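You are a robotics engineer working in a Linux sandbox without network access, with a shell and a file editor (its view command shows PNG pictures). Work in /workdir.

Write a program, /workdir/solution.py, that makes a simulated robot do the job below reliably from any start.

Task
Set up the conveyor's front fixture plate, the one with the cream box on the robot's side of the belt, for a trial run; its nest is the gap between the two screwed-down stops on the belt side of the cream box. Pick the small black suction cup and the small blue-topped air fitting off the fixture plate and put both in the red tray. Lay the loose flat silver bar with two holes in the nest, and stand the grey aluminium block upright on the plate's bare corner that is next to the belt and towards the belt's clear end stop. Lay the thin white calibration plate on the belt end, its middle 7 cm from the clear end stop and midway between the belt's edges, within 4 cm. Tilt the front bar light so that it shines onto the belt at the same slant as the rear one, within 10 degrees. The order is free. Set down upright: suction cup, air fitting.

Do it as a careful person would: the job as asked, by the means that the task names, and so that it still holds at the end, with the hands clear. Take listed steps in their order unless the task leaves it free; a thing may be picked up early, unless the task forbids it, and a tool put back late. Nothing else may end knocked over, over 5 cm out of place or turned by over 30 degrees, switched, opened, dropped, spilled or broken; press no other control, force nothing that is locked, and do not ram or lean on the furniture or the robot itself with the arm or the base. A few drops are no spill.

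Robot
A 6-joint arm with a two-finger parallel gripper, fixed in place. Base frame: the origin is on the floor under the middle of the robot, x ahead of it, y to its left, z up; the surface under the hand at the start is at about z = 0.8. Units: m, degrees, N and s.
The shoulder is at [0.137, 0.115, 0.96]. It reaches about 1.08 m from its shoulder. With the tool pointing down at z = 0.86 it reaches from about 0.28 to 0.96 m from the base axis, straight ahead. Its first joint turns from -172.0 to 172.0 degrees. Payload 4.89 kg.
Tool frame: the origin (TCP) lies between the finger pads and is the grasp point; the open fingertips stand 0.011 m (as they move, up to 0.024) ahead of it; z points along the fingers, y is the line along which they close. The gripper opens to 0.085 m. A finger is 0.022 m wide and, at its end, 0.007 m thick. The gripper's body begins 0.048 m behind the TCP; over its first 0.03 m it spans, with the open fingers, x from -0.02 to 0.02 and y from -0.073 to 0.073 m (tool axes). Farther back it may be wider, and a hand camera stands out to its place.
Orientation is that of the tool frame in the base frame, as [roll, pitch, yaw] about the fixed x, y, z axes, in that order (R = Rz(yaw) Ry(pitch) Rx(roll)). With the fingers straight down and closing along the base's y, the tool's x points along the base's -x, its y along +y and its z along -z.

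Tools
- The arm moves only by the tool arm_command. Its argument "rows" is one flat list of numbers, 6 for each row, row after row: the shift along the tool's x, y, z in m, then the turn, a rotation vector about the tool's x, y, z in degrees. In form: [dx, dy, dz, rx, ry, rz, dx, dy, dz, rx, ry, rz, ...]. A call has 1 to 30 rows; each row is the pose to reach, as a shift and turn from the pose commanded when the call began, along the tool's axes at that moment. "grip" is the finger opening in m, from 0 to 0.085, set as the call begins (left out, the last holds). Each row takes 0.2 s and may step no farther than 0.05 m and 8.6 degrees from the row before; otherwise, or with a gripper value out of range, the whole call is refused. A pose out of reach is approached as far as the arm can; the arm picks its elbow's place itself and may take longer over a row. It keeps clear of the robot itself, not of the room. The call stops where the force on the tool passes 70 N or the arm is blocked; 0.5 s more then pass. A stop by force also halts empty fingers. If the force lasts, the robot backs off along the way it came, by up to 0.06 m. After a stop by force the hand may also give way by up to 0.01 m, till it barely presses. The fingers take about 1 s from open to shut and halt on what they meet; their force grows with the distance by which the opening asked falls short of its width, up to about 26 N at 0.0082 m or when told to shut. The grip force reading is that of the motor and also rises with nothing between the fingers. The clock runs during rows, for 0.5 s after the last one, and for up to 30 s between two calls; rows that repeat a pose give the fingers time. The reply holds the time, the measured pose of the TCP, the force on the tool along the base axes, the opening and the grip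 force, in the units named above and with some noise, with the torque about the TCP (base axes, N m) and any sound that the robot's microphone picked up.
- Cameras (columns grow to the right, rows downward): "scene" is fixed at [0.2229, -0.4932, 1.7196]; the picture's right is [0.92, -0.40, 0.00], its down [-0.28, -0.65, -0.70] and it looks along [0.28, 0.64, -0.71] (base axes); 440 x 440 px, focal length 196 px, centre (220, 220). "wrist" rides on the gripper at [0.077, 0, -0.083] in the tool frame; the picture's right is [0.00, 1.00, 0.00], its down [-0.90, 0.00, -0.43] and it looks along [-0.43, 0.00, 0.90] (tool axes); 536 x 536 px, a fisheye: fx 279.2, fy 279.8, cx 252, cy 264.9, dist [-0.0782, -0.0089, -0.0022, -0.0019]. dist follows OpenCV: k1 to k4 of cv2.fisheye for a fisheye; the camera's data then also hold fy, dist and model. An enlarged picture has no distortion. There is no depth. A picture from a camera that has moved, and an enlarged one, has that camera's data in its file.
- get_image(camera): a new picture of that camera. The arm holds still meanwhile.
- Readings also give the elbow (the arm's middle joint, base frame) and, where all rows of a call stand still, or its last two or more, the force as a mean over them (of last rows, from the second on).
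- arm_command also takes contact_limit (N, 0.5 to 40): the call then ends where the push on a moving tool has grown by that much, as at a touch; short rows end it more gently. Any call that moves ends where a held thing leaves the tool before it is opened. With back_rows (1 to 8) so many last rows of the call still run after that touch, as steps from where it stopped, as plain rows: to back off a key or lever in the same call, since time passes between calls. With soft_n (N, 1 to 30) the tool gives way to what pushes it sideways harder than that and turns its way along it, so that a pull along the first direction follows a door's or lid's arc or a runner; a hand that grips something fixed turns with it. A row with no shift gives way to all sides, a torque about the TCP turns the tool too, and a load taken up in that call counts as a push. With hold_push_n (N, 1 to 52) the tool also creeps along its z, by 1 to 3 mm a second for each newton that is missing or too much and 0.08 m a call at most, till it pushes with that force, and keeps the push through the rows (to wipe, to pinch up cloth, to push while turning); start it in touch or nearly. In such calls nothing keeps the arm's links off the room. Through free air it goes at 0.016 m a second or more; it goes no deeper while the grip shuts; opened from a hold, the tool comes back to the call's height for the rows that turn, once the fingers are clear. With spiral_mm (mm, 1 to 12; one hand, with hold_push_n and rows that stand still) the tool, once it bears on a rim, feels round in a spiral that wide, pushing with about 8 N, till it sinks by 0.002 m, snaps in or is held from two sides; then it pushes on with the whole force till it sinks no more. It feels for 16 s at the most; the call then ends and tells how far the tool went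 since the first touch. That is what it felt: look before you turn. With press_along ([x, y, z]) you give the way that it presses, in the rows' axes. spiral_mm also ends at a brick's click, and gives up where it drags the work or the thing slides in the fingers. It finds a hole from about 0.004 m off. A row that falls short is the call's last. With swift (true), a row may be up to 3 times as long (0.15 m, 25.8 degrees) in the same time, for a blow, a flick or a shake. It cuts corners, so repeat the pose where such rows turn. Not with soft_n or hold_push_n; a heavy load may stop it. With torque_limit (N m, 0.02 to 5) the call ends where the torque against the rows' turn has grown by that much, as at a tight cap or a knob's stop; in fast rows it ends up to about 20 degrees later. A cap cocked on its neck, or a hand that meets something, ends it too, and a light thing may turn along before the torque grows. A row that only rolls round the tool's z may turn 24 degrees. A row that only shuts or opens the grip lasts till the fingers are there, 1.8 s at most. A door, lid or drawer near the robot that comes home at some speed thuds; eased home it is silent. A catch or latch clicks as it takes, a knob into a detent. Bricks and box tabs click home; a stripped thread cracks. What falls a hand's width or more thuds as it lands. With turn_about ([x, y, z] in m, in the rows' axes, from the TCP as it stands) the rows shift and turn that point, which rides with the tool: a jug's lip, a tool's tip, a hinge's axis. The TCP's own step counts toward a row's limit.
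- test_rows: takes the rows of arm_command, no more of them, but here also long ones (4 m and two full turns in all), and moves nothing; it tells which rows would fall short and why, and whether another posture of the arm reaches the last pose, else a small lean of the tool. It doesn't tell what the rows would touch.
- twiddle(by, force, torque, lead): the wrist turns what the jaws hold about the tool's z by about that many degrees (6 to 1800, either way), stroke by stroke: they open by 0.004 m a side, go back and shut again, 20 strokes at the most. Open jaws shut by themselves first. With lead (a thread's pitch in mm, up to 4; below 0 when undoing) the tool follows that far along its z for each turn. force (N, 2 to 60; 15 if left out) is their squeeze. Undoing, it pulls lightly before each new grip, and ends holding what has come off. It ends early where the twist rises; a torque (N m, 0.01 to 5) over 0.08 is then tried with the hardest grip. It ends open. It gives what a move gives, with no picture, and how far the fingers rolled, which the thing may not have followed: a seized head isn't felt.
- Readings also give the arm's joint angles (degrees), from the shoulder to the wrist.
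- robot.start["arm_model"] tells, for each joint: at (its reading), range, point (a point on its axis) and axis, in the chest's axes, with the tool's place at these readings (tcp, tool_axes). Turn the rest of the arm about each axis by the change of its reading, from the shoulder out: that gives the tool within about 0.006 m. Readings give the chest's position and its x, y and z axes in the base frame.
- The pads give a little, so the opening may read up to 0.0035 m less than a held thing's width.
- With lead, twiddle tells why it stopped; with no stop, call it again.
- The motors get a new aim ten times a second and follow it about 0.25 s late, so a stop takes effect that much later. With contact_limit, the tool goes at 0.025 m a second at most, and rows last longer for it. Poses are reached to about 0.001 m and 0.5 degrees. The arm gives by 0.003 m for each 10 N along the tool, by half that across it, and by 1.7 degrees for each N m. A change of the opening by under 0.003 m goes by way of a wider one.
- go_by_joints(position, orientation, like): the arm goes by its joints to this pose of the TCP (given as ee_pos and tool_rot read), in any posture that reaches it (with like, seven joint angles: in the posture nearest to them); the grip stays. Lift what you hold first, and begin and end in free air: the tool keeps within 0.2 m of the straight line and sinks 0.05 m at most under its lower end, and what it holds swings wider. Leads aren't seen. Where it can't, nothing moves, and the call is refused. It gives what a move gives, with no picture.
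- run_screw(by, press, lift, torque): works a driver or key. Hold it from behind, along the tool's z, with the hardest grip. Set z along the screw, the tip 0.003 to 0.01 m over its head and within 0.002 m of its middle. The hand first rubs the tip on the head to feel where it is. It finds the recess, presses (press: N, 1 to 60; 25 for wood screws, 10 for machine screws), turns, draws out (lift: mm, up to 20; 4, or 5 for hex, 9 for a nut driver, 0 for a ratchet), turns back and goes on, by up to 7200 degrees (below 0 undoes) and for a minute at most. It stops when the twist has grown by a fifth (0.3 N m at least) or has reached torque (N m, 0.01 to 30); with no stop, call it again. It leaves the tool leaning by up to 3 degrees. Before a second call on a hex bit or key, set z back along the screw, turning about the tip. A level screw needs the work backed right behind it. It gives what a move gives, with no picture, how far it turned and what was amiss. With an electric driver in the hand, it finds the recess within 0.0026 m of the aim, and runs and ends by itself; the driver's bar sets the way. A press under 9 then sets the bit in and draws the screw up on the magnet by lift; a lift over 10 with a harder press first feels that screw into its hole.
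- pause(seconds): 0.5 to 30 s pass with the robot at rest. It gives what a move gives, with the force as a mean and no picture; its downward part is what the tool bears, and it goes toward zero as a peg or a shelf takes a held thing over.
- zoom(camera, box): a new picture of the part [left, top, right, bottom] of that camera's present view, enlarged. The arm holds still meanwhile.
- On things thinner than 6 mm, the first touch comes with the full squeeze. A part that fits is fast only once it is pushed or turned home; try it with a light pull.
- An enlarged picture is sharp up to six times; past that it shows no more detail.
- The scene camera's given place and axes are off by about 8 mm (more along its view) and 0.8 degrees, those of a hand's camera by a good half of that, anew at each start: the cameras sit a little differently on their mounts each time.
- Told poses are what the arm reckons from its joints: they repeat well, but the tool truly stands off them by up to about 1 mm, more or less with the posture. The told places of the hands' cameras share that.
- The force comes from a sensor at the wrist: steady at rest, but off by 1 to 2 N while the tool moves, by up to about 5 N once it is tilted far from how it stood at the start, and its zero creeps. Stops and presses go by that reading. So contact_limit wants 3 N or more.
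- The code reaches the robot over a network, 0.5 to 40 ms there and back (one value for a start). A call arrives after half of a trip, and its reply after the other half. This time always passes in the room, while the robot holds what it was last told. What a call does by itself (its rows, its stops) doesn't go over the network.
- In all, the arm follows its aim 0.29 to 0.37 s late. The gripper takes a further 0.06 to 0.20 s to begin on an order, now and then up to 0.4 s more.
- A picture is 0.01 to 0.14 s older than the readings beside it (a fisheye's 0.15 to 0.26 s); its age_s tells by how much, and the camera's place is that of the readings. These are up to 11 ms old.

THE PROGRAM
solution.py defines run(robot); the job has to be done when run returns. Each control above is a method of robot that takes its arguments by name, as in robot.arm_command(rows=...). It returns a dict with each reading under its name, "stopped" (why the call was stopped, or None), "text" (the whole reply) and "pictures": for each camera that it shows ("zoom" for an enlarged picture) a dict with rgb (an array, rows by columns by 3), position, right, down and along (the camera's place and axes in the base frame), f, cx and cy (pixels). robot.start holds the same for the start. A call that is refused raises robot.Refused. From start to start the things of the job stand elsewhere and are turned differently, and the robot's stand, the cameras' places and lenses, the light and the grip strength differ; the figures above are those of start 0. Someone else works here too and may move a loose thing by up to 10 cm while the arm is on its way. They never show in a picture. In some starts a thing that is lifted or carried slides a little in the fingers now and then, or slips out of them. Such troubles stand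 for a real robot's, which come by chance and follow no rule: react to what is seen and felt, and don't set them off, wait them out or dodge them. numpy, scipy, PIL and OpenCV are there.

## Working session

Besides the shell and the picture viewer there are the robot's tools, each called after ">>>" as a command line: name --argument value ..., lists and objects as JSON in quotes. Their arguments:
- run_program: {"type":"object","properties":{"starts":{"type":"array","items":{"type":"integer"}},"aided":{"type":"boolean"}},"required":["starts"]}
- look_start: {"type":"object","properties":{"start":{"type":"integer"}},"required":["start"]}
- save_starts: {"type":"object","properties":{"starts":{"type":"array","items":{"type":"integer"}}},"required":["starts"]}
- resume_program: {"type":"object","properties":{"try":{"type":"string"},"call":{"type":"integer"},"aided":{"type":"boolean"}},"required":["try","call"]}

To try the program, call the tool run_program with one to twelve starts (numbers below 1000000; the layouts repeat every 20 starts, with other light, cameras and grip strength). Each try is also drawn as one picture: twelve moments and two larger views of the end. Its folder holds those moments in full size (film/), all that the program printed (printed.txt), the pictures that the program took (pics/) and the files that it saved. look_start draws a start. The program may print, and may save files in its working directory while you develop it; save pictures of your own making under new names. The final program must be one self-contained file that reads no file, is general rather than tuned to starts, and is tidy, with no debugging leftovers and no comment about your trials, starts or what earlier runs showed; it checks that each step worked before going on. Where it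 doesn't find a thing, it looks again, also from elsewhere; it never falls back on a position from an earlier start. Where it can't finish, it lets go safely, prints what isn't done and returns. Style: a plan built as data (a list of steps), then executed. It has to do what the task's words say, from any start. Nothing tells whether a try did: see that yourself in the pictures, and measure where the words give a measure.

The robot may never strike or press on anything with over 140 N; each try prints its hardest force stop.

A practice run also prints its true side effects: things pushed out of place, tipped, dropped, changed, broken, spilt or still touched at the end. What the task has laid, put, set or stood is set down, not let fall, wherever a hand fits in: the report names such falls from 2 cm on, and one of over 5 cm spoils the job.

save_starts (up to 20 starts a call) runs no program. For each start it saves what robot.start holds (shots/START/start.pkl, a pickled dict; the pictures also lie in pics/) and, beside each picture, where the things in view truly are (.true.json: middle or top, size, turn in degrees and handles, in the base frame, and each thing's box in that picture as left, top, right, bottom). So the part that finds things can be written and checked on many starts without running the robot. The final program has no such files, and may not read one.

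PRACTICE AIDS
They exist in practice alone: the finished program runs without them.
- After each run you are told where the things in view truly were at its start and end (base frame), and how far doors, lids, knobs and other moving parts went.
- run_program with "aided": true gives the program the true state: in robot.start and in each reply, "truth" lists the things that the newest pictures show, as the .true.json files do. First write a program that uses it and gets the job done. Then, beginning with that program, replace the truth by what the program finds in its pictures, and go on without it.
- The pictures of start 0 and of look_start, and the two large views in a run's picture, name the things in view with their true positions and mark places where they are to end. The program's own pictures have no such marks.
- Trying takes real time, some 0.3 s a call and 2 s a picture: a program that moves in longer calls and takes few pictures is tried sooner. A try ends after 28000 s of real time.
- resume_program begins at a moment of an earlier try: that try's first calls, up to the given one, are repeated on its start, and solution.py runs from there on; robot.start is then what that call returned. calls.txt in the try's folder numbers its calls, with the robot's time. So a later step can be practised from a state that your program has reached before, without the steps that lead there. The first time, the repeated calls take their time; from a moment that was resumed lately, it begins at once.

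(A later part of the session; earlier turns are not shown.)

>>> run_program --starts '[0]' --aided true

```text
start 0: the program ran to its end; ended at 511 s after 267 calls; force stops 0; side effects: sucker tipped; sucker was dropped, not set down; station block was dropped, not set down; spare suction cup was let fall 14 cm into its place; aluminium sample block was let fall 7 cm into its place; picture: runs/008_start0/film.png
truly, at the start (base frame, m): reject tray top [0.405, 0.337, 0.802], turned 168.0 degrees; push-in air fitting middle [0.723, -0.131, 1.06], turned 3.0 degrees; aluminium sample block middle [0.451, 0.008, 0.823], turned 16.0 degrees; front fixture plate corner top [0.73, -0.162, 1.05], turned -90.0 degrees; front bar light middle [0.806, 0.357, 1.113], turned to 5.0 degrees (shut 0.0, open 75.0); spare stop block middle [0.341, -0.117, 0.804], turned -93.0 degrees; dotted calibration plate middle [0.275, -0.2, 0.802], turned -90.0 degrees; belt end top [0.886, -0.205, 1.017], turned -90.0 degrees; front fixture plate middle [0.69, -0.051, 1.0], slid to 0.0 (shut 0.0, open 0.932)
truly, at the end (base frame, m): reject tray top [0.405, 0.337, 0.802], turned 168.0 degrees; push-in air fitting middle [0.433, 0.328, 0.814], turned 142.0 degrees; aluminium sample block middle [0.571, -0.045, 0.823], turned 11.0 degrees; front fixture plate corner top [0.73, -0.162, 1.05], turned -90.0 degrees; front bar light middle [0.806, 0.357, 1.113], turned to 40.5 degrees (shut 0.0, open 75.0); dotted calibration plate middle [0.883, -0.196, 1.019], turned -90.0 degrees; belt end top [0.886, -0.205, 1.017], turned -90.0 degrees; front fixture plate middle [0.69, -0.051, 1.0], slid to 0.0 (shut 0.0, open 0.932)
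truly, parts that move: front bar light turns from 0 (shut) to 75 (open) degrees: 5 at the start, 5 to 40.5 on the way, 40.5 at the end; front fixture plate slides from 0 (shut) to 932 (open) mm: 0 at the start, 0 to 0 on the way, 0 at the end; front drag chain bend slides from 0 (shut) to 468 (open) mm: 0 at the start, 0 to 0 on the way, 0 at the end; rear board pusher slides from 0 (shut) to 92 (open) mm: 0 at the start, 0 to 0 on the way, 0 at the end; rear fixture plate slides from 0 (shut) to 932 (open) mm: 0 at the start, 0 to 0 on the way, 0 at the end; rear drag chain bend slides from 0 (shut) to 468 (open) mm: 0 at the start, 0 to 0 on the way, 0 at the end; belt start button slides from 0 (shut) to 3 (open) mm: -0 at the start, -0 to -0 on the way, -0 at the end; main switch turns from 0 (shut) to 90 (open) degrees: 90 at the start, 90 to 90 on the way, 90 at the end
# 37 STOP stopped in row 23: the held thing left the tool; the commanded pose is now the measured one [0.4379, 0.2494, 1.1626] 0.0
# 37 heard: thud, thud
Setback in 'stand the suction cup in the red tray': stopped in row 23: the held thing left the tool; the commanded pose is now the measured one
Setback in 'stand the suction cup in the red tray': the suction cup doesn't show in a close look
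Setback in 'stand the suction cup in the red tray': the suction cup doesn't show in a close look
# 197 STOP stopped in row 25: the held thing left the tool; the commanded pose is now the measured one [0.6502, -0.0954, 1.1733] 0.0
# 197 heard: thud
Setback in 'stand the aluminium block on the bare corner': stopped in row 25: the held thing left the tool; the commanded pose is now the measured one
Setback in 'stand the aluminium block on the bare corner': not to be seen: aluminium block
Setback in 'stand the aluminium block on the bare corner': not to be seen: aluminium block
lights ((5.0, array([0.8069, 0.3558, 1.1115])), (40.0, array([0.9849, 0.3556, 1.1108])))
lights ((40.0, array([0.8055, 0.3558, 1.1126])), (41.0, array([0.9824, 0.3556, 1.1122])))
# cpu 33.8 pictures 127
```

```bash
cd /workdir && wc -l src/* dev/* && cat src/10_geometry.py src/20_arm.py
```

```text
   91 src/10_geometry.py
  141 src/20_arm.py
  100 src/30_camera.py
  143 src/40_station.py
  209 src/50_things.py
  233 src/60_cell.py
  143 src/70_plan.py
   65 dev/base.py
    3 dev/build.sh
   42 dev/g0.py
   56 dev/harness.py
   27 dev/kin.py
   38 dev/lib.py
   12 dev/mont.py
   10 dev/pm.py
   10 dev/pmm.py
   92 dev/survey.py
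 1415 total
import itertools
from dataclasses import dataclass, field

import cv2
import numpy as np
from scipy import ndimage
from scipy.optimize import least_squares, minimize
from scipy.spatial.transform import Rotation

# ---------------------------------------------------------------- geometry

X, Y, UP = np.eye(3)
FINGERS_DOWN = np.diag([-1.0, 1.0, -1.0])


class Setback(Exception):
    """Something went otherwise than planned; the step may be tried again."""


def turn(axis, degrees):
    return Rotation.from_rotvec(np.asarray(axis) * degrees, degrees=True).as_matrix()


def attitude(yaw=0.0, lean=0.0):
    """Tool axes: fingers down, leaning away from the hand camera, turned about the vertical."""
    return turn(UP, yaw) @ turn(Y, -lean) @ FINGERS_DOWN


def heading(vector):
    return float(np.degrees(np.arctan2(vector[1], vector[0])))


def wrap(degrees, period=360.0):
    return (degrees + period / 2) % period - period / 2


def unit(vectors):
    return vectors / (np.linalg.norm(vectors, axis=-1, keepdims=True) + 1e-12)


def at_height(point, z):
    return np.array([point[0], point[1], z])


def level_distance(a, b):
    return float(np.hypot(a[0] - b[0], a[1] - b[1]))


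@dataclass
class Pose:
    position: np.ndarray
    axes: np.ndarray = field(default_factory=lambda: np.eye(3))

    def outer(self, points):
        """Points of this frame, in the frame around it."""
        return self.position + np.asarray(points, float) @ self.axes.T

    def inner(self, points):
        """Points of the frame around it, in this frame."""
        return (np.asarray(points, float) - self.position) @ self.axes

    def __matmul__(self, other):
        return Pose(self.outer(other.position), self.axes @ other.axes)

    def inverse(self):
        return Pose(self.inner(np.zeros(3)), self.axes.T)

    def shifted(self, shift):
        return Pose(self.position + shift, self.axes)

    def turned(self, rotation, about):
        return Pose(about + rotation @ (self.position - about), rotation @ self.axes)

    @property
    def yaw(self):
        return heading(self.axes[:, 0])


@dataclass
class Box:
    frame: Pose
    low: tuple
    high: tuple

    def distance(self, points):
        """Distance of each point from the box, below 0 inside it."""
        local = self.frame.inner(points)
        beyond = np.maximum(np.array(self.low) - local, local - np.array(self.high))
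        return np.linalg.norm(np.maximum(beyond, 0), axis=-1) + np.minimum(beyond.max(axis=-1), 0)


# ---------------------------------------------------------------- the arm

FULL_OPENING = 0.085
MAX_ROWS = 30
ELBOW, LEAST_ELBOW_BEND = 2, 14.0


def tip_reach(opening):
    """How far the fingertips stand ahead of the TCP; they swing forward as they shut."""
    return float(np.interp(opening, [0.0, 0.015, 0.03, 0.05, 0.07, 0.085],
                           [0.024, 0.0242, 0.0235, 0.021, 0.0165, 0.0112]))


def tilt_and_yaw(axes):
    """Tool axes as a level rotation vector and a yaw, which blend without winding up the wrist."""
    normal = np.cross(-UP, axes[:, 2])
    tilt = unit(normal) * np.degrees(np.arctan2(np.linalg.norm(normal), -axes[2, 2]))
    return np.array([tilt[0], tilt[1], heading(-(turn(tilt, -1.0) @ axes)[:, 0])])


def way(start, end, step, swing=7.0, eased=True):
    """Poses from start to end, curving round the base, at most step metres and swing degrees apart."""
    first, last = (np.r_[np.hypot(*pose.position[:2]), heading(pose.position), pose.position[2],
                         tilt_and_yaw(pose.axes)] for pose in (start, end))
    change = last - first
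    travel = np.linalg.norm([change[0], np.radians(change[1]) * max(first[0], last[0]), change[2]])
    sweep = np.hypot(*change[3:5]) + abs(change[5])
    speeds = np.ones(max(1, int(np.ceil(max(travel / step, sweep / swing)))))
    if eased:
        speeds = np.r_[0.25, 0.6, speeds[1:], 0.6, 0.25]
    blends = first + np.outer(np.cumsum(speeds) / speeds.sum(), change)
    return [Pose(turn(UP, bearing) @ [radius, 0.0, z], turn([tilt_x, tilt_y, 0.0], 1.0) @ attitude(yaw))
            for radius, bearing, z, tilt_x, tilt_y, yaw in blends]


def box_points(low, high, spacing):
    """Points on the faces of a box."""
    ticks = [np.linspace(a, b, int(abs(b - a) / spacing) + 2) for a, b in zip(low, high)]
    points = np.stack(np.meshgrid(*ticks), axis=-1).reshape(-1, 3)
    return points[((points == low) | (points == high)).any(axis=1)]


def hand_points(opening, spacing=0.004):
    """Points on the fingers, their links, the gripper, the camera and the wrist, in the tool frame."""
    pad = np.array([0.0, opening / 2, tip_reach(opening)])
    finger = pad + np.vstack([box_points((-0.011, 0.0, -0.007), (0.011, 0.0075, 0.0), spacing),
                              box_points((-0.011, 0.0, -0.038), (0.011, 0.014, -0.007), 1.5 * spacing),
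                              box_points((-0.02, 0.0, -0.043), (0.02, 0.022, -0.038), 3 * spacing),
                              box_points((-0.02, 0.0, -0.06), (0.02, 0.034, -0.043), 3 * spacing)])
    return np.vstack([finger, finger * [1, -1, 1],
                      box_points((-0.02, -0.073, -0.09), (0.02, 0.073, -0.04), 0.02),
                      box_points((-0.056, -0.04, -0.2), (0.04, 0.04, -0.078), 0.03),
                      box_points((0.06, -0.02, -0.115), (0.098, 0.02, -0.078), 0.02),
                      box_points((-0.05, -0.05, -0.3), (0.05, 0.05, -0.2), 0.04)])


class Kinematics:
    """The arm's joint chain, to tell which poses it reaches."""

    def __init__(self, start):
        model = start["arm_model"]
        chest = Pose(np.array(start["chest position"]), np.array(start["chest axes"]).T)
        used = np.linalg.norm(model["axis"], axis=1) > 0.5
        self.home = np.array(model["at"])[used]
        self.limits = np.array(model["range"])[used] + [6.0, -6.0]
        self.limits[ELBOW, 0] = LEAST_ELBOW_BEND
        self.points = chest.outer(np.array(model["point"])[used])
        self.axes = unit(np.array(model["axis"])[used] @ chest.axes.T)
        self.tool = chest @ Pose(np.array(model["tcp"]), np.array(model["tool_axes"]).T)

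    def forward(self, angles):
        turns = Rotation.from_rotvec(self.axes * (angles - self.home)[:, None], degrees=True)
        chain, points, axes = Pose(np.zeros(3)), [], []
        for rotation, point, axis in zip(turns.as_matrix(), self.points, self.axes):
            points.append(chain.outer(point))
            axes.append(chain.axes @ axis)
            chain = chain @ Pose(point - rotation @ point, rotation)
        return chain @ self.tool, np.array(points), np.array(axes)

    def reaches(self, pose):
        angles = self.home.copy()
        swing = heading(pose.position - self.points[0]) - heading(self.tool.position - self.points[0])
        angles[0] += swing
        angles[-1] += swing - tilt_and_yaw(pose.axes)[2] + tilt_and_yaw(self.tool.axes)[2]
        for _ in range(40):
            angles = np.clip(angles, *self.limits.T)
            tool, points, axes = self.forward(angles)
            twist = Rotation.from_matrix(pose.axes @ tool.axes.T).as_rotvec()
            error = np.r_[pose.position - tool.position, 0.3 * twist]
            if np.linalg.norm(error) < 0.0005:
                return True
            jacobian = np.vstack([np.cross(axes, tool.position - points).T, 0.3 * axes.T])
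            change = np.degrees(np.linalg.solve(jacobian.T @ jacobian + 1e-5 * np.eye(6), jacobian.T @ error))
            angles = angles + change * min(1.0, 15.0 / np.abs(change).max())
        return False


class Arm:
    def __init__(self, robot):
        self.robot = robot
        self.reaches = Kinematics(robot.start).reaches
        self.note(robot.start)

    def note(self, reply):
        axes = Rotation.from_euler("xyz", reply["tool_rot"], degrees=True).as_matrix()
        self.pose = Pose(np.array(reply["ee_pos"], float), axes)
        self.opening = reply["opening"]
        return reply

    def follow(self, poses, **options):
        """Run through the poses; tells whether a touch ended the move."""
        for first in range(0, len(poses), MAX_ROWS):
            rows = []
            for pose in poses[first:first + MAX_ROWS]:
                step = self.pose.inverse() @ pose
                rows += [*step.position, *Rotation.from_matrix(step.axes).as_rotvec(degrees=True)]
            reply = self.note(self.robot.arm_command(rows=[float(value) for value in rows], **options))
            if reply["stopped"] and "as much as was asked" in reply["stopped"]:
                return True
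            if reply["stopped"]:
                raise Setback(reply["stopped"])
            if "out of reach" in reply["text"]:
                raise Setback("the arm fell short of a pose")
        return False

    def move(self, *targets, step=0.04, swing=7.0, **options):
        """Go through the targets and come to rest."""
        poses = []
        for start, end in zip((self.pose,) + targets, targets):
            poses += way(start, end, step, swing)
        self.follow(poses + poses[-1:], **options)

    def feel(self, target, step=0.0015, force=3.0):
        """Creep towards the target; tells whether the tool touched something on the way."""
        return self.follow(way(self.pose, target, step, eased=False), contact_limit=force)

    def grip(self, opening):
        rows = 3 + int(np.ceil(abs(opening - self.opening) / 0.015))
        self.note(self.robot.arm_command(rows=[0.0] * 6 * rows, grip=float(opening)))
```

```bash
cd /workdir && cat src/30_camera.py src/40_station.py
```

```text
# ---------------------------------------------------------------- the hand camera

FREE_VIEW = 30.0  # degrees from the tool's z at which the fingers begin to hide the view


class Picture:
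    """A picture with its camera, set right by the known error of the camera's mount."""

    def __init__(self, data, mount, error):
        self.data = data
        self.rgb = np.asarray(data["rgb"], np.float32)
        self.told = Pose(np.array(data["position"], float), np.c_[data["right"], data["down"], data["along"]])
        self.tool = self.told @ mount.inverse()
        self.correct(error)

    def correct(self, error):
        self.camera = self.told @ Pose(error[:3], turn(error[3:], 1.0))

    def project(self, points):
        x, y, z = np.moveaxis(self.camera.inner(points), -1, 0)
        if self.data.get("model") == "fisheye":
            radius = np.hypot(x, y) + 1e-12
            angle = np.minimum(np.arctan2(radius, z), 1.4)
            gain = angle * np.polyval([*self.data["dist"][::-1], 1.0], angle ** 2) / radius
        else:
            gain = 1.0 / np.maximum(z, 1e-3)
        return np.stack([self.data["f"] * x * gain + self.data["cx"],
                         self.data.get("fy", self.data["f"]) * y * gain + self.data["cy"]], axis=-1)

    def shows(self, points):
        """Which points lie inside the picture and clear of the gripper."""
        pixels = self.project(points)
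        rays = unit(np.asarray(points) - self.camera.position)
        aside = np.degrees(np.arctan2(-rays @ self.tool.axes[:, 0], rays @ self.tool.axes[:, 2]))
        inside = ((pixels > 1) & (pixels < np.array(self.rgb.shape[1::-1]) - 1)).all(axis=-1)
        return inside & (aside < FREE_VIEW) & (rays @ self.camera.axes[:, 2] > 0.5)

    def colours(self, points):
        pixels = (self.project(points) - 0.5).astype(np.float32)
        table = pixels.reshape(-1, pixels.shape[-2], 2)
        colours = cv2.remap(self.rgb, table, None, cv2.INTER_LINEAR, borderMode=cv2.BORDER_REPLICATE)
        return colours.reshape(*pixels.shape[:-1], 3)


class TopView:
    """A picture redrawn on a level square about a point: rows run along x, columns along y."""

    def __init__(self, picture, centre, half, pixel):
        ticks = np.arange(-round(half / pixel), round(half / pixel) + 1) * pixel
        self.pixel = pixel
        self.points = centre + ticks[:, None, None] * X + ticks[None, :, None] * Y
        self.rgb = picture.colours(self.points)
        self.seen = picture.shows(self.points)

    def point(self, row, column):
        return self.points[0, 0] + self.pixel * np.array([row, column, 0.0])

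    def disc(self, diameter):
        size = int(diameter / self.pixel) | 1
        return cv2.getStructuringElement(cv2.MORPH_ELLIPSE, (size, size))

    def patches(self, mask):
        """Middle, area and outline (level coordinates) of each patch of a mask."""
        outlines = cv2.findContours((mask & self.seen).astype(np.uint8), cv2.RETR_EXTERNAL, cv2.CHAIN_APPROX_NONE)[0]
        for outline in outlines:
            moments = cv2.moments(outline)
            if moments["m00"] > 0:
                middle = self.point(moments["m01"] / moments["m00"], moments["m10"] / moments["m00"])
                area = (moments["m00"] + len(outline) / 2) * self.pixel ** 2
                yield middle, area, self.points[outline[:, 0, 1], outline[:, 0, 0], :2]


class Camera:
    def __init__(self, robot, arm):
        self.robot, self.arm = robot, arm
        self.lens = robot.start["pictures"]["wrist"]
        self.error = np.zeros(6)
        self.mount = arm.pose.inverse() @ Picture(self.lens, Pose(np.zeros(3)), self.error).told

    def stand(self, target, distance, axes, aside=0.0):
        """The tool pose from which the target shows so many degrees from the tool's z, towards the fingers."""
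        ray = axes @ turn(Y, -aside) @ UP
        return Pose(target - distance * ray - axes @ self.mount.position, axes)

    def wide(self):
        return Picture(self.robot.get_image(camera="wrist")["pictures"]["wrist"], self.mount, self.error)

    def close_up(self, centre, radius):
        """An enlarged picture of a ball about a point."""
        view = Picture(self.lens, self.mount, self.error)
        view.told = self.arm.pose @ self.mount
        view.correct(self.error)
        size = min(view.rgb.shape[:2])
        half = self.lens["f"] * radius / np.linalg.norm(centre - view.camera.position)
        half = int(np.clip(half, size / 12, size / 4))
        column, row = np.clip(view.project(centre), half, size - half).astype(int).tolist()
        reply = self.robot.zoom(camera="wrist", box=[column - half, row - half, column + half, row + half])
        return Picture(reply["pictures"]["zoom"], self.mount, self.error)


# ---------------------------------------------------------------- the station
# Its frame: the origin in the nest's middle on the fixture plate, x towards the belt,
# y along the belt towards the lights.

LID_TOP, BELT_TOP, TABLE_TOP = 0.0405, -0.033, -0.25
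LID_SCREWS = np.array([[-0.1187, -0.0547, LID_TOP], [-0.1227, 0.0546, LID_TOP],
                       [-0.0388, -0.0547, LID_TOP], [-0.0388, 0.0546, LID_TOP]])
NEST = np.array([0.003, 0.0, 0.0])
BARE_CORNER = np.array([-0.005, -0.123, 0.0])
BELT_MIDDLE, BELT_WIDTH, END_STOP = 0.144, 0.17, -0.226
FRONT_PIVOT, REAR_PIVOT = np.array([0.066, 0.398, 0.0625]), np.array([0.244, 0.398, 0.0625])
LIGHT_WIDTH, LIGHT_DEPTH = 0.034, 0.022
LIGHT_GROOVES = np.linspace(-0.706, 0.706, 5)

FIXTURE_PLATE = ((-0.147, -0.158, TABLE_TOP), (0.029, 0.141, 0.0))
CREAM_BOX = ((-0.141, -0.068, 0.0), (-0.027, 0.068, LID_TOP))
BELT = ((0.055, -0.226, TABLE_TOP), (0.233, 1.0, BELT_TOP))
FIXED_PARTS = [
    FIXTURE_PLATE, CREAM_BOX, BELT,
    ((-0.019, -0.081, -0.01), (0.027, -0.061, 0.008)),  # the stops
    ((-0.019, 0.061, -0.01), (0.027, 0.081, 0.008)),
    ((-0.013, -0.076, 0.0), (0.021, -0.066, 0.016)),  # their screw heads
    ((-0.013, 0.066, 0.0), (0.021, 0.076, 0.016)),
    ((0.025, -0.245, TABLE_TOP), (0.058, 1.0, -0.024)),  # the belt's rails
    ((0.228, -0.245, TABLE_TOP), (0.262, 1.0, -0.024)),
    ((0.03, -0.233, TABLE_TOP), (0.26, -0.225, 0.024)),  # the clear end stop and its posts
    ((0.034, -0.226, TABLE_TOP), (0.06, -0.202, 0.036)),
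    ((0.228, -0.226, TABLE_TOP), (0.256, -0.202, 0.036)),
    ((-0.125, -0.24, TABLE_TOP), (0.03, 1.0, -0.03)),  # the fixture's slide and drag chain
    ((0.26, -0.16, TABLE_TOP), (0.44, 0.145, LID_TOP)),  # the rear fixture
    ((0.044, 0.28, BELT_TOP), (0.266, 0.516, 0.09)),  # the bar lights
    ((0.125, 0.37, 0.37), (0.5, 0.43, 0.7)),  # the camera over them
    ((-0.25, -0.82, TABLE_TOP), (0.0, -0.42, -0.1)),  # the control desk
]


def find_lid_screws(picture, centre, half, pixel):
    """The four black screws of the cream box, where their rays meet the level of the centre."""
    view = TopView(picture, centre, half, pixel)
    grey = cv2.GaussianBlur(view.rgb.mean(axis=2), (0, 0), 1.0)
    ground = cv2.morphologyEx(grey, cv2.MORPH_CLOSE, view.disc(0.014))
    spots = []
    for middle, area, outline in view.patches(grey < 0.68 * ground):
        radius = np.sqrt(area / np.pi)
        if 0.0018 < radius < 0.005 and np.linalg.norm(outline - middle[:2], axis=1).max() < 1.4 * radius:
            spots.append(complex(*middle[:2]))
    spots = np.array(spots)
    pattern = LID_SCREWS[:, 0] + 1j * LID_SCREWS[:, 1]
    matches = []
    for first, last in itertools.permutations(spots, 2):
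        factor = (last - first) / (pattern[-1] - pattern[0])
        if 0.75 < abs(factor) < 1.3 and factor.real > 0:
            misses = np.abs(first + factor * (pattern - pattern[0])[:, None] - spots)
            if misses.min(axis=1).max() < 0.0025:
                matches.append(spots[misses.argmin(axis=1)])
    for match in sorted(matches, key=lambda screws: abs(screws.mean())):
        screws = np.c_[match.real, match.imag, np.full(4, centre[2])]
        shares = np.linspace(0.15, 0.85, 8)[:, None, None]
        lid = picture.colours(screws + shares * (screws.mean(axis=0) - screws)).mean(axis=-1)
        if lid.min() > max(60.0, 0.75 * lid.max()):
            return screws
    return None


def fit_station(sightings):
    """The station's frame and the error of the camera's mount, from (picture, lid screws) pairs."""
    pixels = [picture.project(screws) for picture, screws in sightings]
    screws = sightings[-1][1]
    yaw = heading(screws[2] - screws[0])

    def misses(values):
        points = Pose(values[:3], turn(UP, values[3])).outer(LID_SCREWS)
        offsets = values[10:].reshape(-1, 3)
        terms = [values[4:7] / 0.005, values[7:10] / 0.5, offsets.ravel() / 0.0003]
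        for (picture, _), seen, offset in zip(sightings, pixels, offsets):
            picture.correct(values[4:10])
            terms.append((picture.project(points + offset) - seen).ravel() / 0.3)
        return np.concatenate(terms)

    guess = np.r_[screws[0] - turn(UP, yaw) @ LID_SCREWS[0], yaw, np.zeros(6 + 3 * len(sightings))]
    fit = least_squares(misses, guess, x_scale="jac", loss="soft_l1", f_scale=2.0)
    return Pose(fit.x[:3], turn(UP, fit.x[3])), fit.x[4:10]


def fit_belt_end(picture, station):
    """The point where the middle line of the dark belt meets the end stop."""
    offsets = np.arange(0.0, 0.14, 0.0005)
    inside = np.array([BELT_MIDDLE, END_STOP + 0.07, BELT_TOP])

    def edge(way, along):
        points = inside + offsets[:, None, None] * way + np.linspace(-0.04, 0.04, 41)[:, None] * along
        profile = np.median(picture.colours(station.outer(points)).mean(axis=-1), axis=1)
        return offsets[np.argmax(profile > 1.5 * np.median(profile[:80]) + 25.0)]

    near, far, stop = edge(-X, Y), edge(X, Y), edge(-Y, X)
    if abs(near + far - BELT_WIDTH) > 0.015 or stop < 0.04:
        return None
    return station.outer(inside + [(far - near) / 2, -stop, 0.0])


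def light_marks(picture, curtain):
    """How much each level line of a curtain of points looks like an edge, a groove, and where a glow begins."""
    grey = ndimage.uniform_filter1d(picture.colours(curtain).mean(axis=-1), 5, axis=1)
    shade = np.log(grey + 10.0)
    smooth = ndimage.grey_closing(shade, (17, 1))
    grooves = np.median(smooth - shade, axis=1)
    edges = np.median(np.abs(ndimage.gaussian_filter1d(smooth, 3.0, axis=0, order=1)), axis=1)
    glow = np.median(grey, axis=1) > 0.9 * max(grey.max(), 200.0)
    rise = ndimage.gaussian_filter1d(glow.astype(float), 4.0, order=1) * 4.0 * np.sqrt(2 * np.pi)
    return (edges / (ndimage.maximum_filter1d(edges, 21) + 0.01),
            grooves / (ndimage.maximum_filter1d(grooves, 15) + 0.15), rise)


def fit_light(pictures, station, pivot):
    """A bar light's slant towards the belt and its pivot, from its edges, grooved back and glowing face."""
    shifts = np.arange(-0.007, 0.0071, 0.00035)
    slant, shift_x, shift_z = np.meshgrid(np.arange(0.0, 80.0), shifts, shifts, indexing="ij")
    rotor = np.exp(1j * np.radians(np.sign(BELT_MIDDLE - pivot[0]) * slant))
    heights = np.arange(-0.06, 0.06, 0.0002)
    curtain = station.outer(pivot + heights[:, None, None] * UP + np.linspace(-0.06, 0.06, 121)[:, None] * Y)

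    def point(across, back):
        return shift_x + 1j * shift_z + rotor * complex(across * LIGHT_WIDTH, back * LIGHT_DEPTH) / 2

    corners = [point(-1, -1), point(1, -1), point(1, 1), point(-1, 1)]
    score = np.zeros(slant.shape)
    for picture in pictures:
        eye = complex(*(station.inner(picture.camera.position) - pivot)[::2])
        edges, grooves, rise = light_marks(picture, curtain)

        def mark(marks, where):
            return np.interp(eye.imag - eye.real * (where - eye).imag / (where - eye).real, heights, marks)

        facing = [((eye - a) / (b - a)).imag < 0 for a, b in zip(corners, corners[1:] + corners[:1])]
        score += sum(mark(edges, corners[i]) * (facing[i] | facing[i - 1]) for i in range(4)) / 3
        score += sum(mark(grooves, point(across, 1)) for across in LIGHT_GROOVES) / 5 * facing[2]
        score += (mark(rise, corners[1]) - mark(rise, corners[0])) / 2 * facing[0]
    best = np.unravel_index(np.argmax(score - 3000.0 * (shift_x ** 2 + shift_z ** 2)), score.shape)
    if score[best] < 0.75 * len(pictures):
        return None
    return float(slant[best]), station.outer(pivot + [shift_x[best], 0.0, shift_z[best]])
```

```bash
cd /workdir && cat src/50_things.py
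```

```text
# ---------------------------------------------------------------- the loose things


class EdgeView(TopView):
    """Sharp edges of a top view as complex numbers: strength up to 1, at twice the angle of their normal."""

    def __init__(self, picture, centre, half, pixel):
        super().__init__(picture, centre, half, pixel)
        self.eye = picture.camera.position
        smooth = cv2.GaussianBlur(np.log(self.rgb + 60.0), (0, 0), 1.1)
        slopes = np.gradient(smooth, axis=0) + 1j * np.gradient(smooth, axis=1)
        squared = (slopes ** 2).mean(axis=2)
        size = np.sqrt(np.abs(squared)).astype(np.float32)
        ridge = cv2.morphologyEx(size, cv2.MORPH_TOPHAT, self.disc(9 * pixel))
        strength = ridge ** 2 / (cv2.dilate(ridge, self.disc(5 * pixel)) ** 2 + 0.005 ** 2)
        self.edges = 1.4 * ndimage.gaussian_filter(strength * self.seen * squared / (np.abs(squared) + 1e-12), 0.9)

    def at(self, points):
        rays = points - self.eye
        level = self.eye + rays * ((self.points[0, 0, 2] - self.eye[2]) / rays[..., 2:])
        cells = np.moveaxis((level - self.points[0, 0])[..., :2] / self.pixel, -1, 0)
        return ndimage.map_coordinates(self.edges, cells, order=1), cells[0] + 1j * cells[1]

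    def support(self, curves):
        """How well each curve (a row of points) runs along an edge, up to 1."""
        edges, cells = self.at(curves)
        tangents = np.gradient(cells, axis=-1)
        return -(edges * np.exp(-2j * np.angle(tangents))).real.mean(axis=-1)

    def rectangles(self, length, width, count):
        """Middle and yaw of the likeliest rectangles of that size."""
        side = len(self.edges)
        middle = ((side - 1) / 2,) * 2
        best, best_yaw = np.zeros((side, side)), np.zeros((side, side))
        rows, columns = length / self.pixel, width / self.pixel
        for yaw in np.arange(0.0, 90.0 if length == width else 180.0, np.clip(200.0 / rows, 2.5, 6.0)):
            warp = cv2.getRotationMatrix2D(middle, -yaw, 1.0)
            edges = (self.edges * np.exp(-2j * np.radians(yaw))).real.astype(np.float32)
            edges = cv2.warpAffine(edges, warp, (side, side))
            ends = cv2.dilate(cv2.blur(edges, (int(0.75 * columns) | 1, 1)), np.ones((3, 1)))
            flanks = cv2.dilate(cv2.blur(-edges, (1, int(0.8 * rows) | 1)), np.ones((1, 3)))
            sides = np.array([np.roll(ends, way * round(rows / 2), 0) for way in (1, -1)]
                             + [np.roll(flanks, way * round(columns / 2), 1) for way in (1, -1)])
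            score = cv2.warpAffine(0.75 * sides.mean(axis=0) + 0.25 * sides.min(axis=0), warp, (side, side),
                                   flags=cv2.INTER_LINEAR | cv2.WARP_INVERSE_MAP)
            best_yaw[score > best] = yaw
            best = np.maximum(best, score)
        return [(self.point(*cell), best_yaw[cell]) for cell in peaks(best, 5, 0.25, count)]


def peaks(score, spacing, least, count):
    cells = np.argwhere((score == ndimage.maximum_filter(score, spacing)) & (score > least))
    return sorted(map(tuple, cells), key=lambda cell: -score[cell])[:count]


def circle(radius, centre=(0.0, 0.0, 0.0), count=24):
    angles = np.arange(count) * 2 * np.pi / count
    return np.asarray(centre) + radius * np.c_[np.cos(angles), np.sin(angles), np.zeros(count)]


def climb(score, pose, shift, swing):
    """The best-scoring pose nearby, moved and turned in the level plane."""
    def moved(step):
        return Pose(pose.position + shift * at_height(step, 0.0), turn(UP, swing * step[2]) @ pose.axes)

    simplex = np.vstack([np.zeros(3), np.eye(3)]) - 0.25
    fit = minimize(lambda step: -score(moved(step)), np.zeros(3), method="Nelder-Mead",
                   options={"initial_simplex": simplex, "xatol": 0.05, "fatol": 0.002})
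    return -fit.fun, moved(fit.x)


@dataclass(eq=False)
class Thing:
    """A loose thing. Its frame: the origin in the middle of its foot, x along its length, z up."""
    name: str
    size: tuple
    grip_width: float
    tip_heights: tuple  # where over its foot the fingertips may hold it, the best first
    sure: float = 0.5  # the score from which a close look counts as having seen it
    aside: float = 0.0  # the angle from the vertical at which it is best looked at

    def grasp_yaws(self, pose):
        return range(0, 360, 15)

    def box(self, pose):
        length, width, height = self.size
        return Box(pose, (-length / 2, -width / 2, 0.0), (length / 2, width / 2, height))

    def middle(self, pose):
        return pose.outer(UP * self.size[2] / 2)

    @property
    def radius(self):
        return float(np.linalg.norm(self.size)) / 2


@dataclass(eq=False)
class Cuboid(Thing):
    holes: tuple = ()
    least_brightness: float = 35.0

    def grasp_yaws(self, pose):
        return pose.yaw + np.arange(0, 360, 90 if self.size[0] == self.size[1] else 180)

    def spot(self, picture, centre, half):
        """Scored poses of what looks like this thing, resting on the level of the centre."""
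        length, width, height = self.size
        pixel = max(0.0008, half / 200)
        view = EdgeView(picture, centre + height * UP, half + self.radius, pixel)
        found = []
        for middle, yaw in view.rectangles(length, width, 8):
            pose = Pose(middle - height * UP, turn(UP, yaw))
            score, pose = climb(lambda trial: self.match(view, trial), pose, 1.5 * pixel, 3.0)
            if score > 0.3 and self.plausible(picture, pose):
                found.append((score, pose))
        return found

    def match(self, view, pose):
        """How well the edges that face the camera show, and how plain the top is."""
        half = np.array(self.size) / 2
        eye = pose.inner(view.eye) - half[2] * UP
        facing = {(axis, way): way * eye[axis] - half[axis] > 0.06 * np.linalg.norm(eye)
                  for axis in range(3) for way in (1, -1)}
        curves, weights = [], []
        for first, second in itertools.combinations(facing, 2):
            if first[0] != second[0] and (facing[first] or facing[second]):
                shares = np.tile(np.linspace(-0.75, 0.75, 24)[:, None], 3)
                shares[:, first[0]], shares[:, second[0]] = first[1], second[1]
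                curves.append((shares + UP) * half)
                on_top = any(way * pose.axes[2, axis] > 0.7 for axis, way in (first, second))
                weights.append(1.0 if on_top else 40.0 * half.min())
        for offset in self.holes:
            curves.append(circle(0.003, (offset, 0.0, self.size[2])))
            weights.append(1.0)
        clutter = np.abs(view.at(self.top_face(pose))[0]).mean()
        return np.average(view.support(pose.outer(curves)), weights=weights) - clutter

    def top_face(self, pose):
        """Points on the plain part of the face that is uppermost."""
        axis = int(np.argmax(np.abs(pose.axes[2])))
        shares = np.array(list(itertools.product(np.linspace(-0.6, 0.6, 7), repeat=2)))
        points = (np.insert(shares, axis, np.sign(pose.axes[2, axis]), axis=1) + UP) * self.size / 2
        for offset in self.holes:
            points = points[np.hypot(points[:, 0] - offset, points[:, 1]) > 0.007]
        return pose.outer(points)

    def plausible(self, picture, pose):
        top = np.median(picture.colours(self.top_face(pose)), axis=0)
        holes = [picture.colours(pose.outer(circle(0.0017, (offset, 0.0, self.size[2])))).mean(axis=1)
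                 for offset in self.holes]
        return (top.mean() > self.least_brightness and top.min() > 0.55 * top.max()
                and all(np.percentile(hole, 25) < 0.88 * top.mean() for hole in holes))


class SuctionCup(Thing):
    def spot(self, picture, centre, half):
        """Scored poses of black rings as wide as the cup's skirt."""
        view = TopView(picture, centre + 0.0015 * UP, half + self.radius, max(0.0003, half / 300))
        shade = np.log(cv2.GaussianBlur(view.rgb.max(axis=2), (0, 0), 1.0) + 10.0)
        rim = self.size[0] / 2

        def ring(radius):
            cells = np.round(circle(radius)[:, :2] / view.pixel).astype(int)
            return np.array([np.roll(shade, tuple(-cell), (0, 1)) for cell in cells])

        skirt = ring(rim - 0.0015)
        score = np.clip((ring(rim + 0.0015) - skirt) / 0.6, -1.0, 1.0).mean(axis=0)
        black = np.maximum(np.median(skirt, axis=0), np.median(ring(0.65 * rim), axis=0)) < np.log(110.0)
        score = cv2.GaussianBlur(score * black * view.seen, (0, 0), 0.0006 / view.pixel)
        return [(score[cell], Pose(at_height(view.point(*cell), centre[2]))) for cell in peaks(score, 15, 0.35, 4)]


class AirFitting(Thing):
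    def spot(self, picture, centre, half):
        """Scored poses of blue patches as wide as the fitting's cap."""
        view = TopView(picture, centre + (self.size[2] - 0.0015) * UP, half + self.radius, max(0.0003, half / 300))
        red, green, blue = np.moveaxis(cv2.GaussianBlur(view.rgb, (0, 0), 1.0), -1, 0)
        patches = view.patches(blue > 1.2 * np.maximum(red, green) + 12.0)
        found = [(1.0 - 0.6 * abs(np.log(area / 0.00012)), Pose(at_height(middle, centre[2])))
                 for middle, area, _ in patches]
        return [(score, pose) for score, pose in found if score > 0.3]


class Tray(Thing):
    def walls(self, pose):
        x, y, height = self.size[0] / 2, self.size[1] / 2, self.size[2]
        return [Box(pose, (-x, -y, 0.0), (0.005 - x, y, height)), Box(pose, (x - 0.005, -y, 0.0), (x, y, height)),
                Box(pose, (-x, -y, 0.0), (x, 0.005 - y, height)), Box(pose, (-x, y - 0.005, 0.0), (x, y, height))]

    def spot(self, picture, centre, half):
        """Scored poses of red rectangles as large as the tray's rim."""
        view = TopView(picture, centre + self.size[2] * UP, half + self.radius, 0.001)
        red, green, blue = np.moveaxis(cv2.GaussianBlur(view.rgb, (0, 0), 1.0), -1, 0)
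        found = []
        for _, _, outline in view.patches(red > 1.4 * np.maximum(green, blue) + 12.0):
            middle, sides, yaw = cv2.minAreaRect(outline.astype(np.float32))
            score = 1.0 - 15.0 * np.abs(np.sort(sides)[::-1] - self.size[:2]).max()
            found.append((score, Pose(at_height(middle, centre[2]), turn(UP, yaw + 90.0 * (sides[0] < sides[1])))))
        return [(score, pose) for score, pose in found if score > 0.3]


CUP = SuctionCup("suction cup", (0.0205, 0.0205, 0.024), 0.008, (0.011, 0.0135, 0.0165), 0.6)
FITTING = AirFitting("air fitting", (0.015, 0.015, 0.021), 0.014, (0.005, 0.0105))
BAR = Cuboid("silver bar", (0.046, 0.019, 0.008), 0.019, (0.001,), 0.4, 12.0, holes=(-0.012, 0.012))
BLOCK = Cuboid("aluminium block", (0.03, 0.03, 0.046), 0.03, (0.019,), 0.45, 15.0, least_brightness=20.0)
PLATE = Cuboid("calibration plate", (0.1, 0.07, 0.004), 0.07, (0.0006,), 0.45, 8.0, least_brightness=110.0)
TRAY = Tray("red tray", (0.172, 0.122, 0.028), 0.0, ())
```

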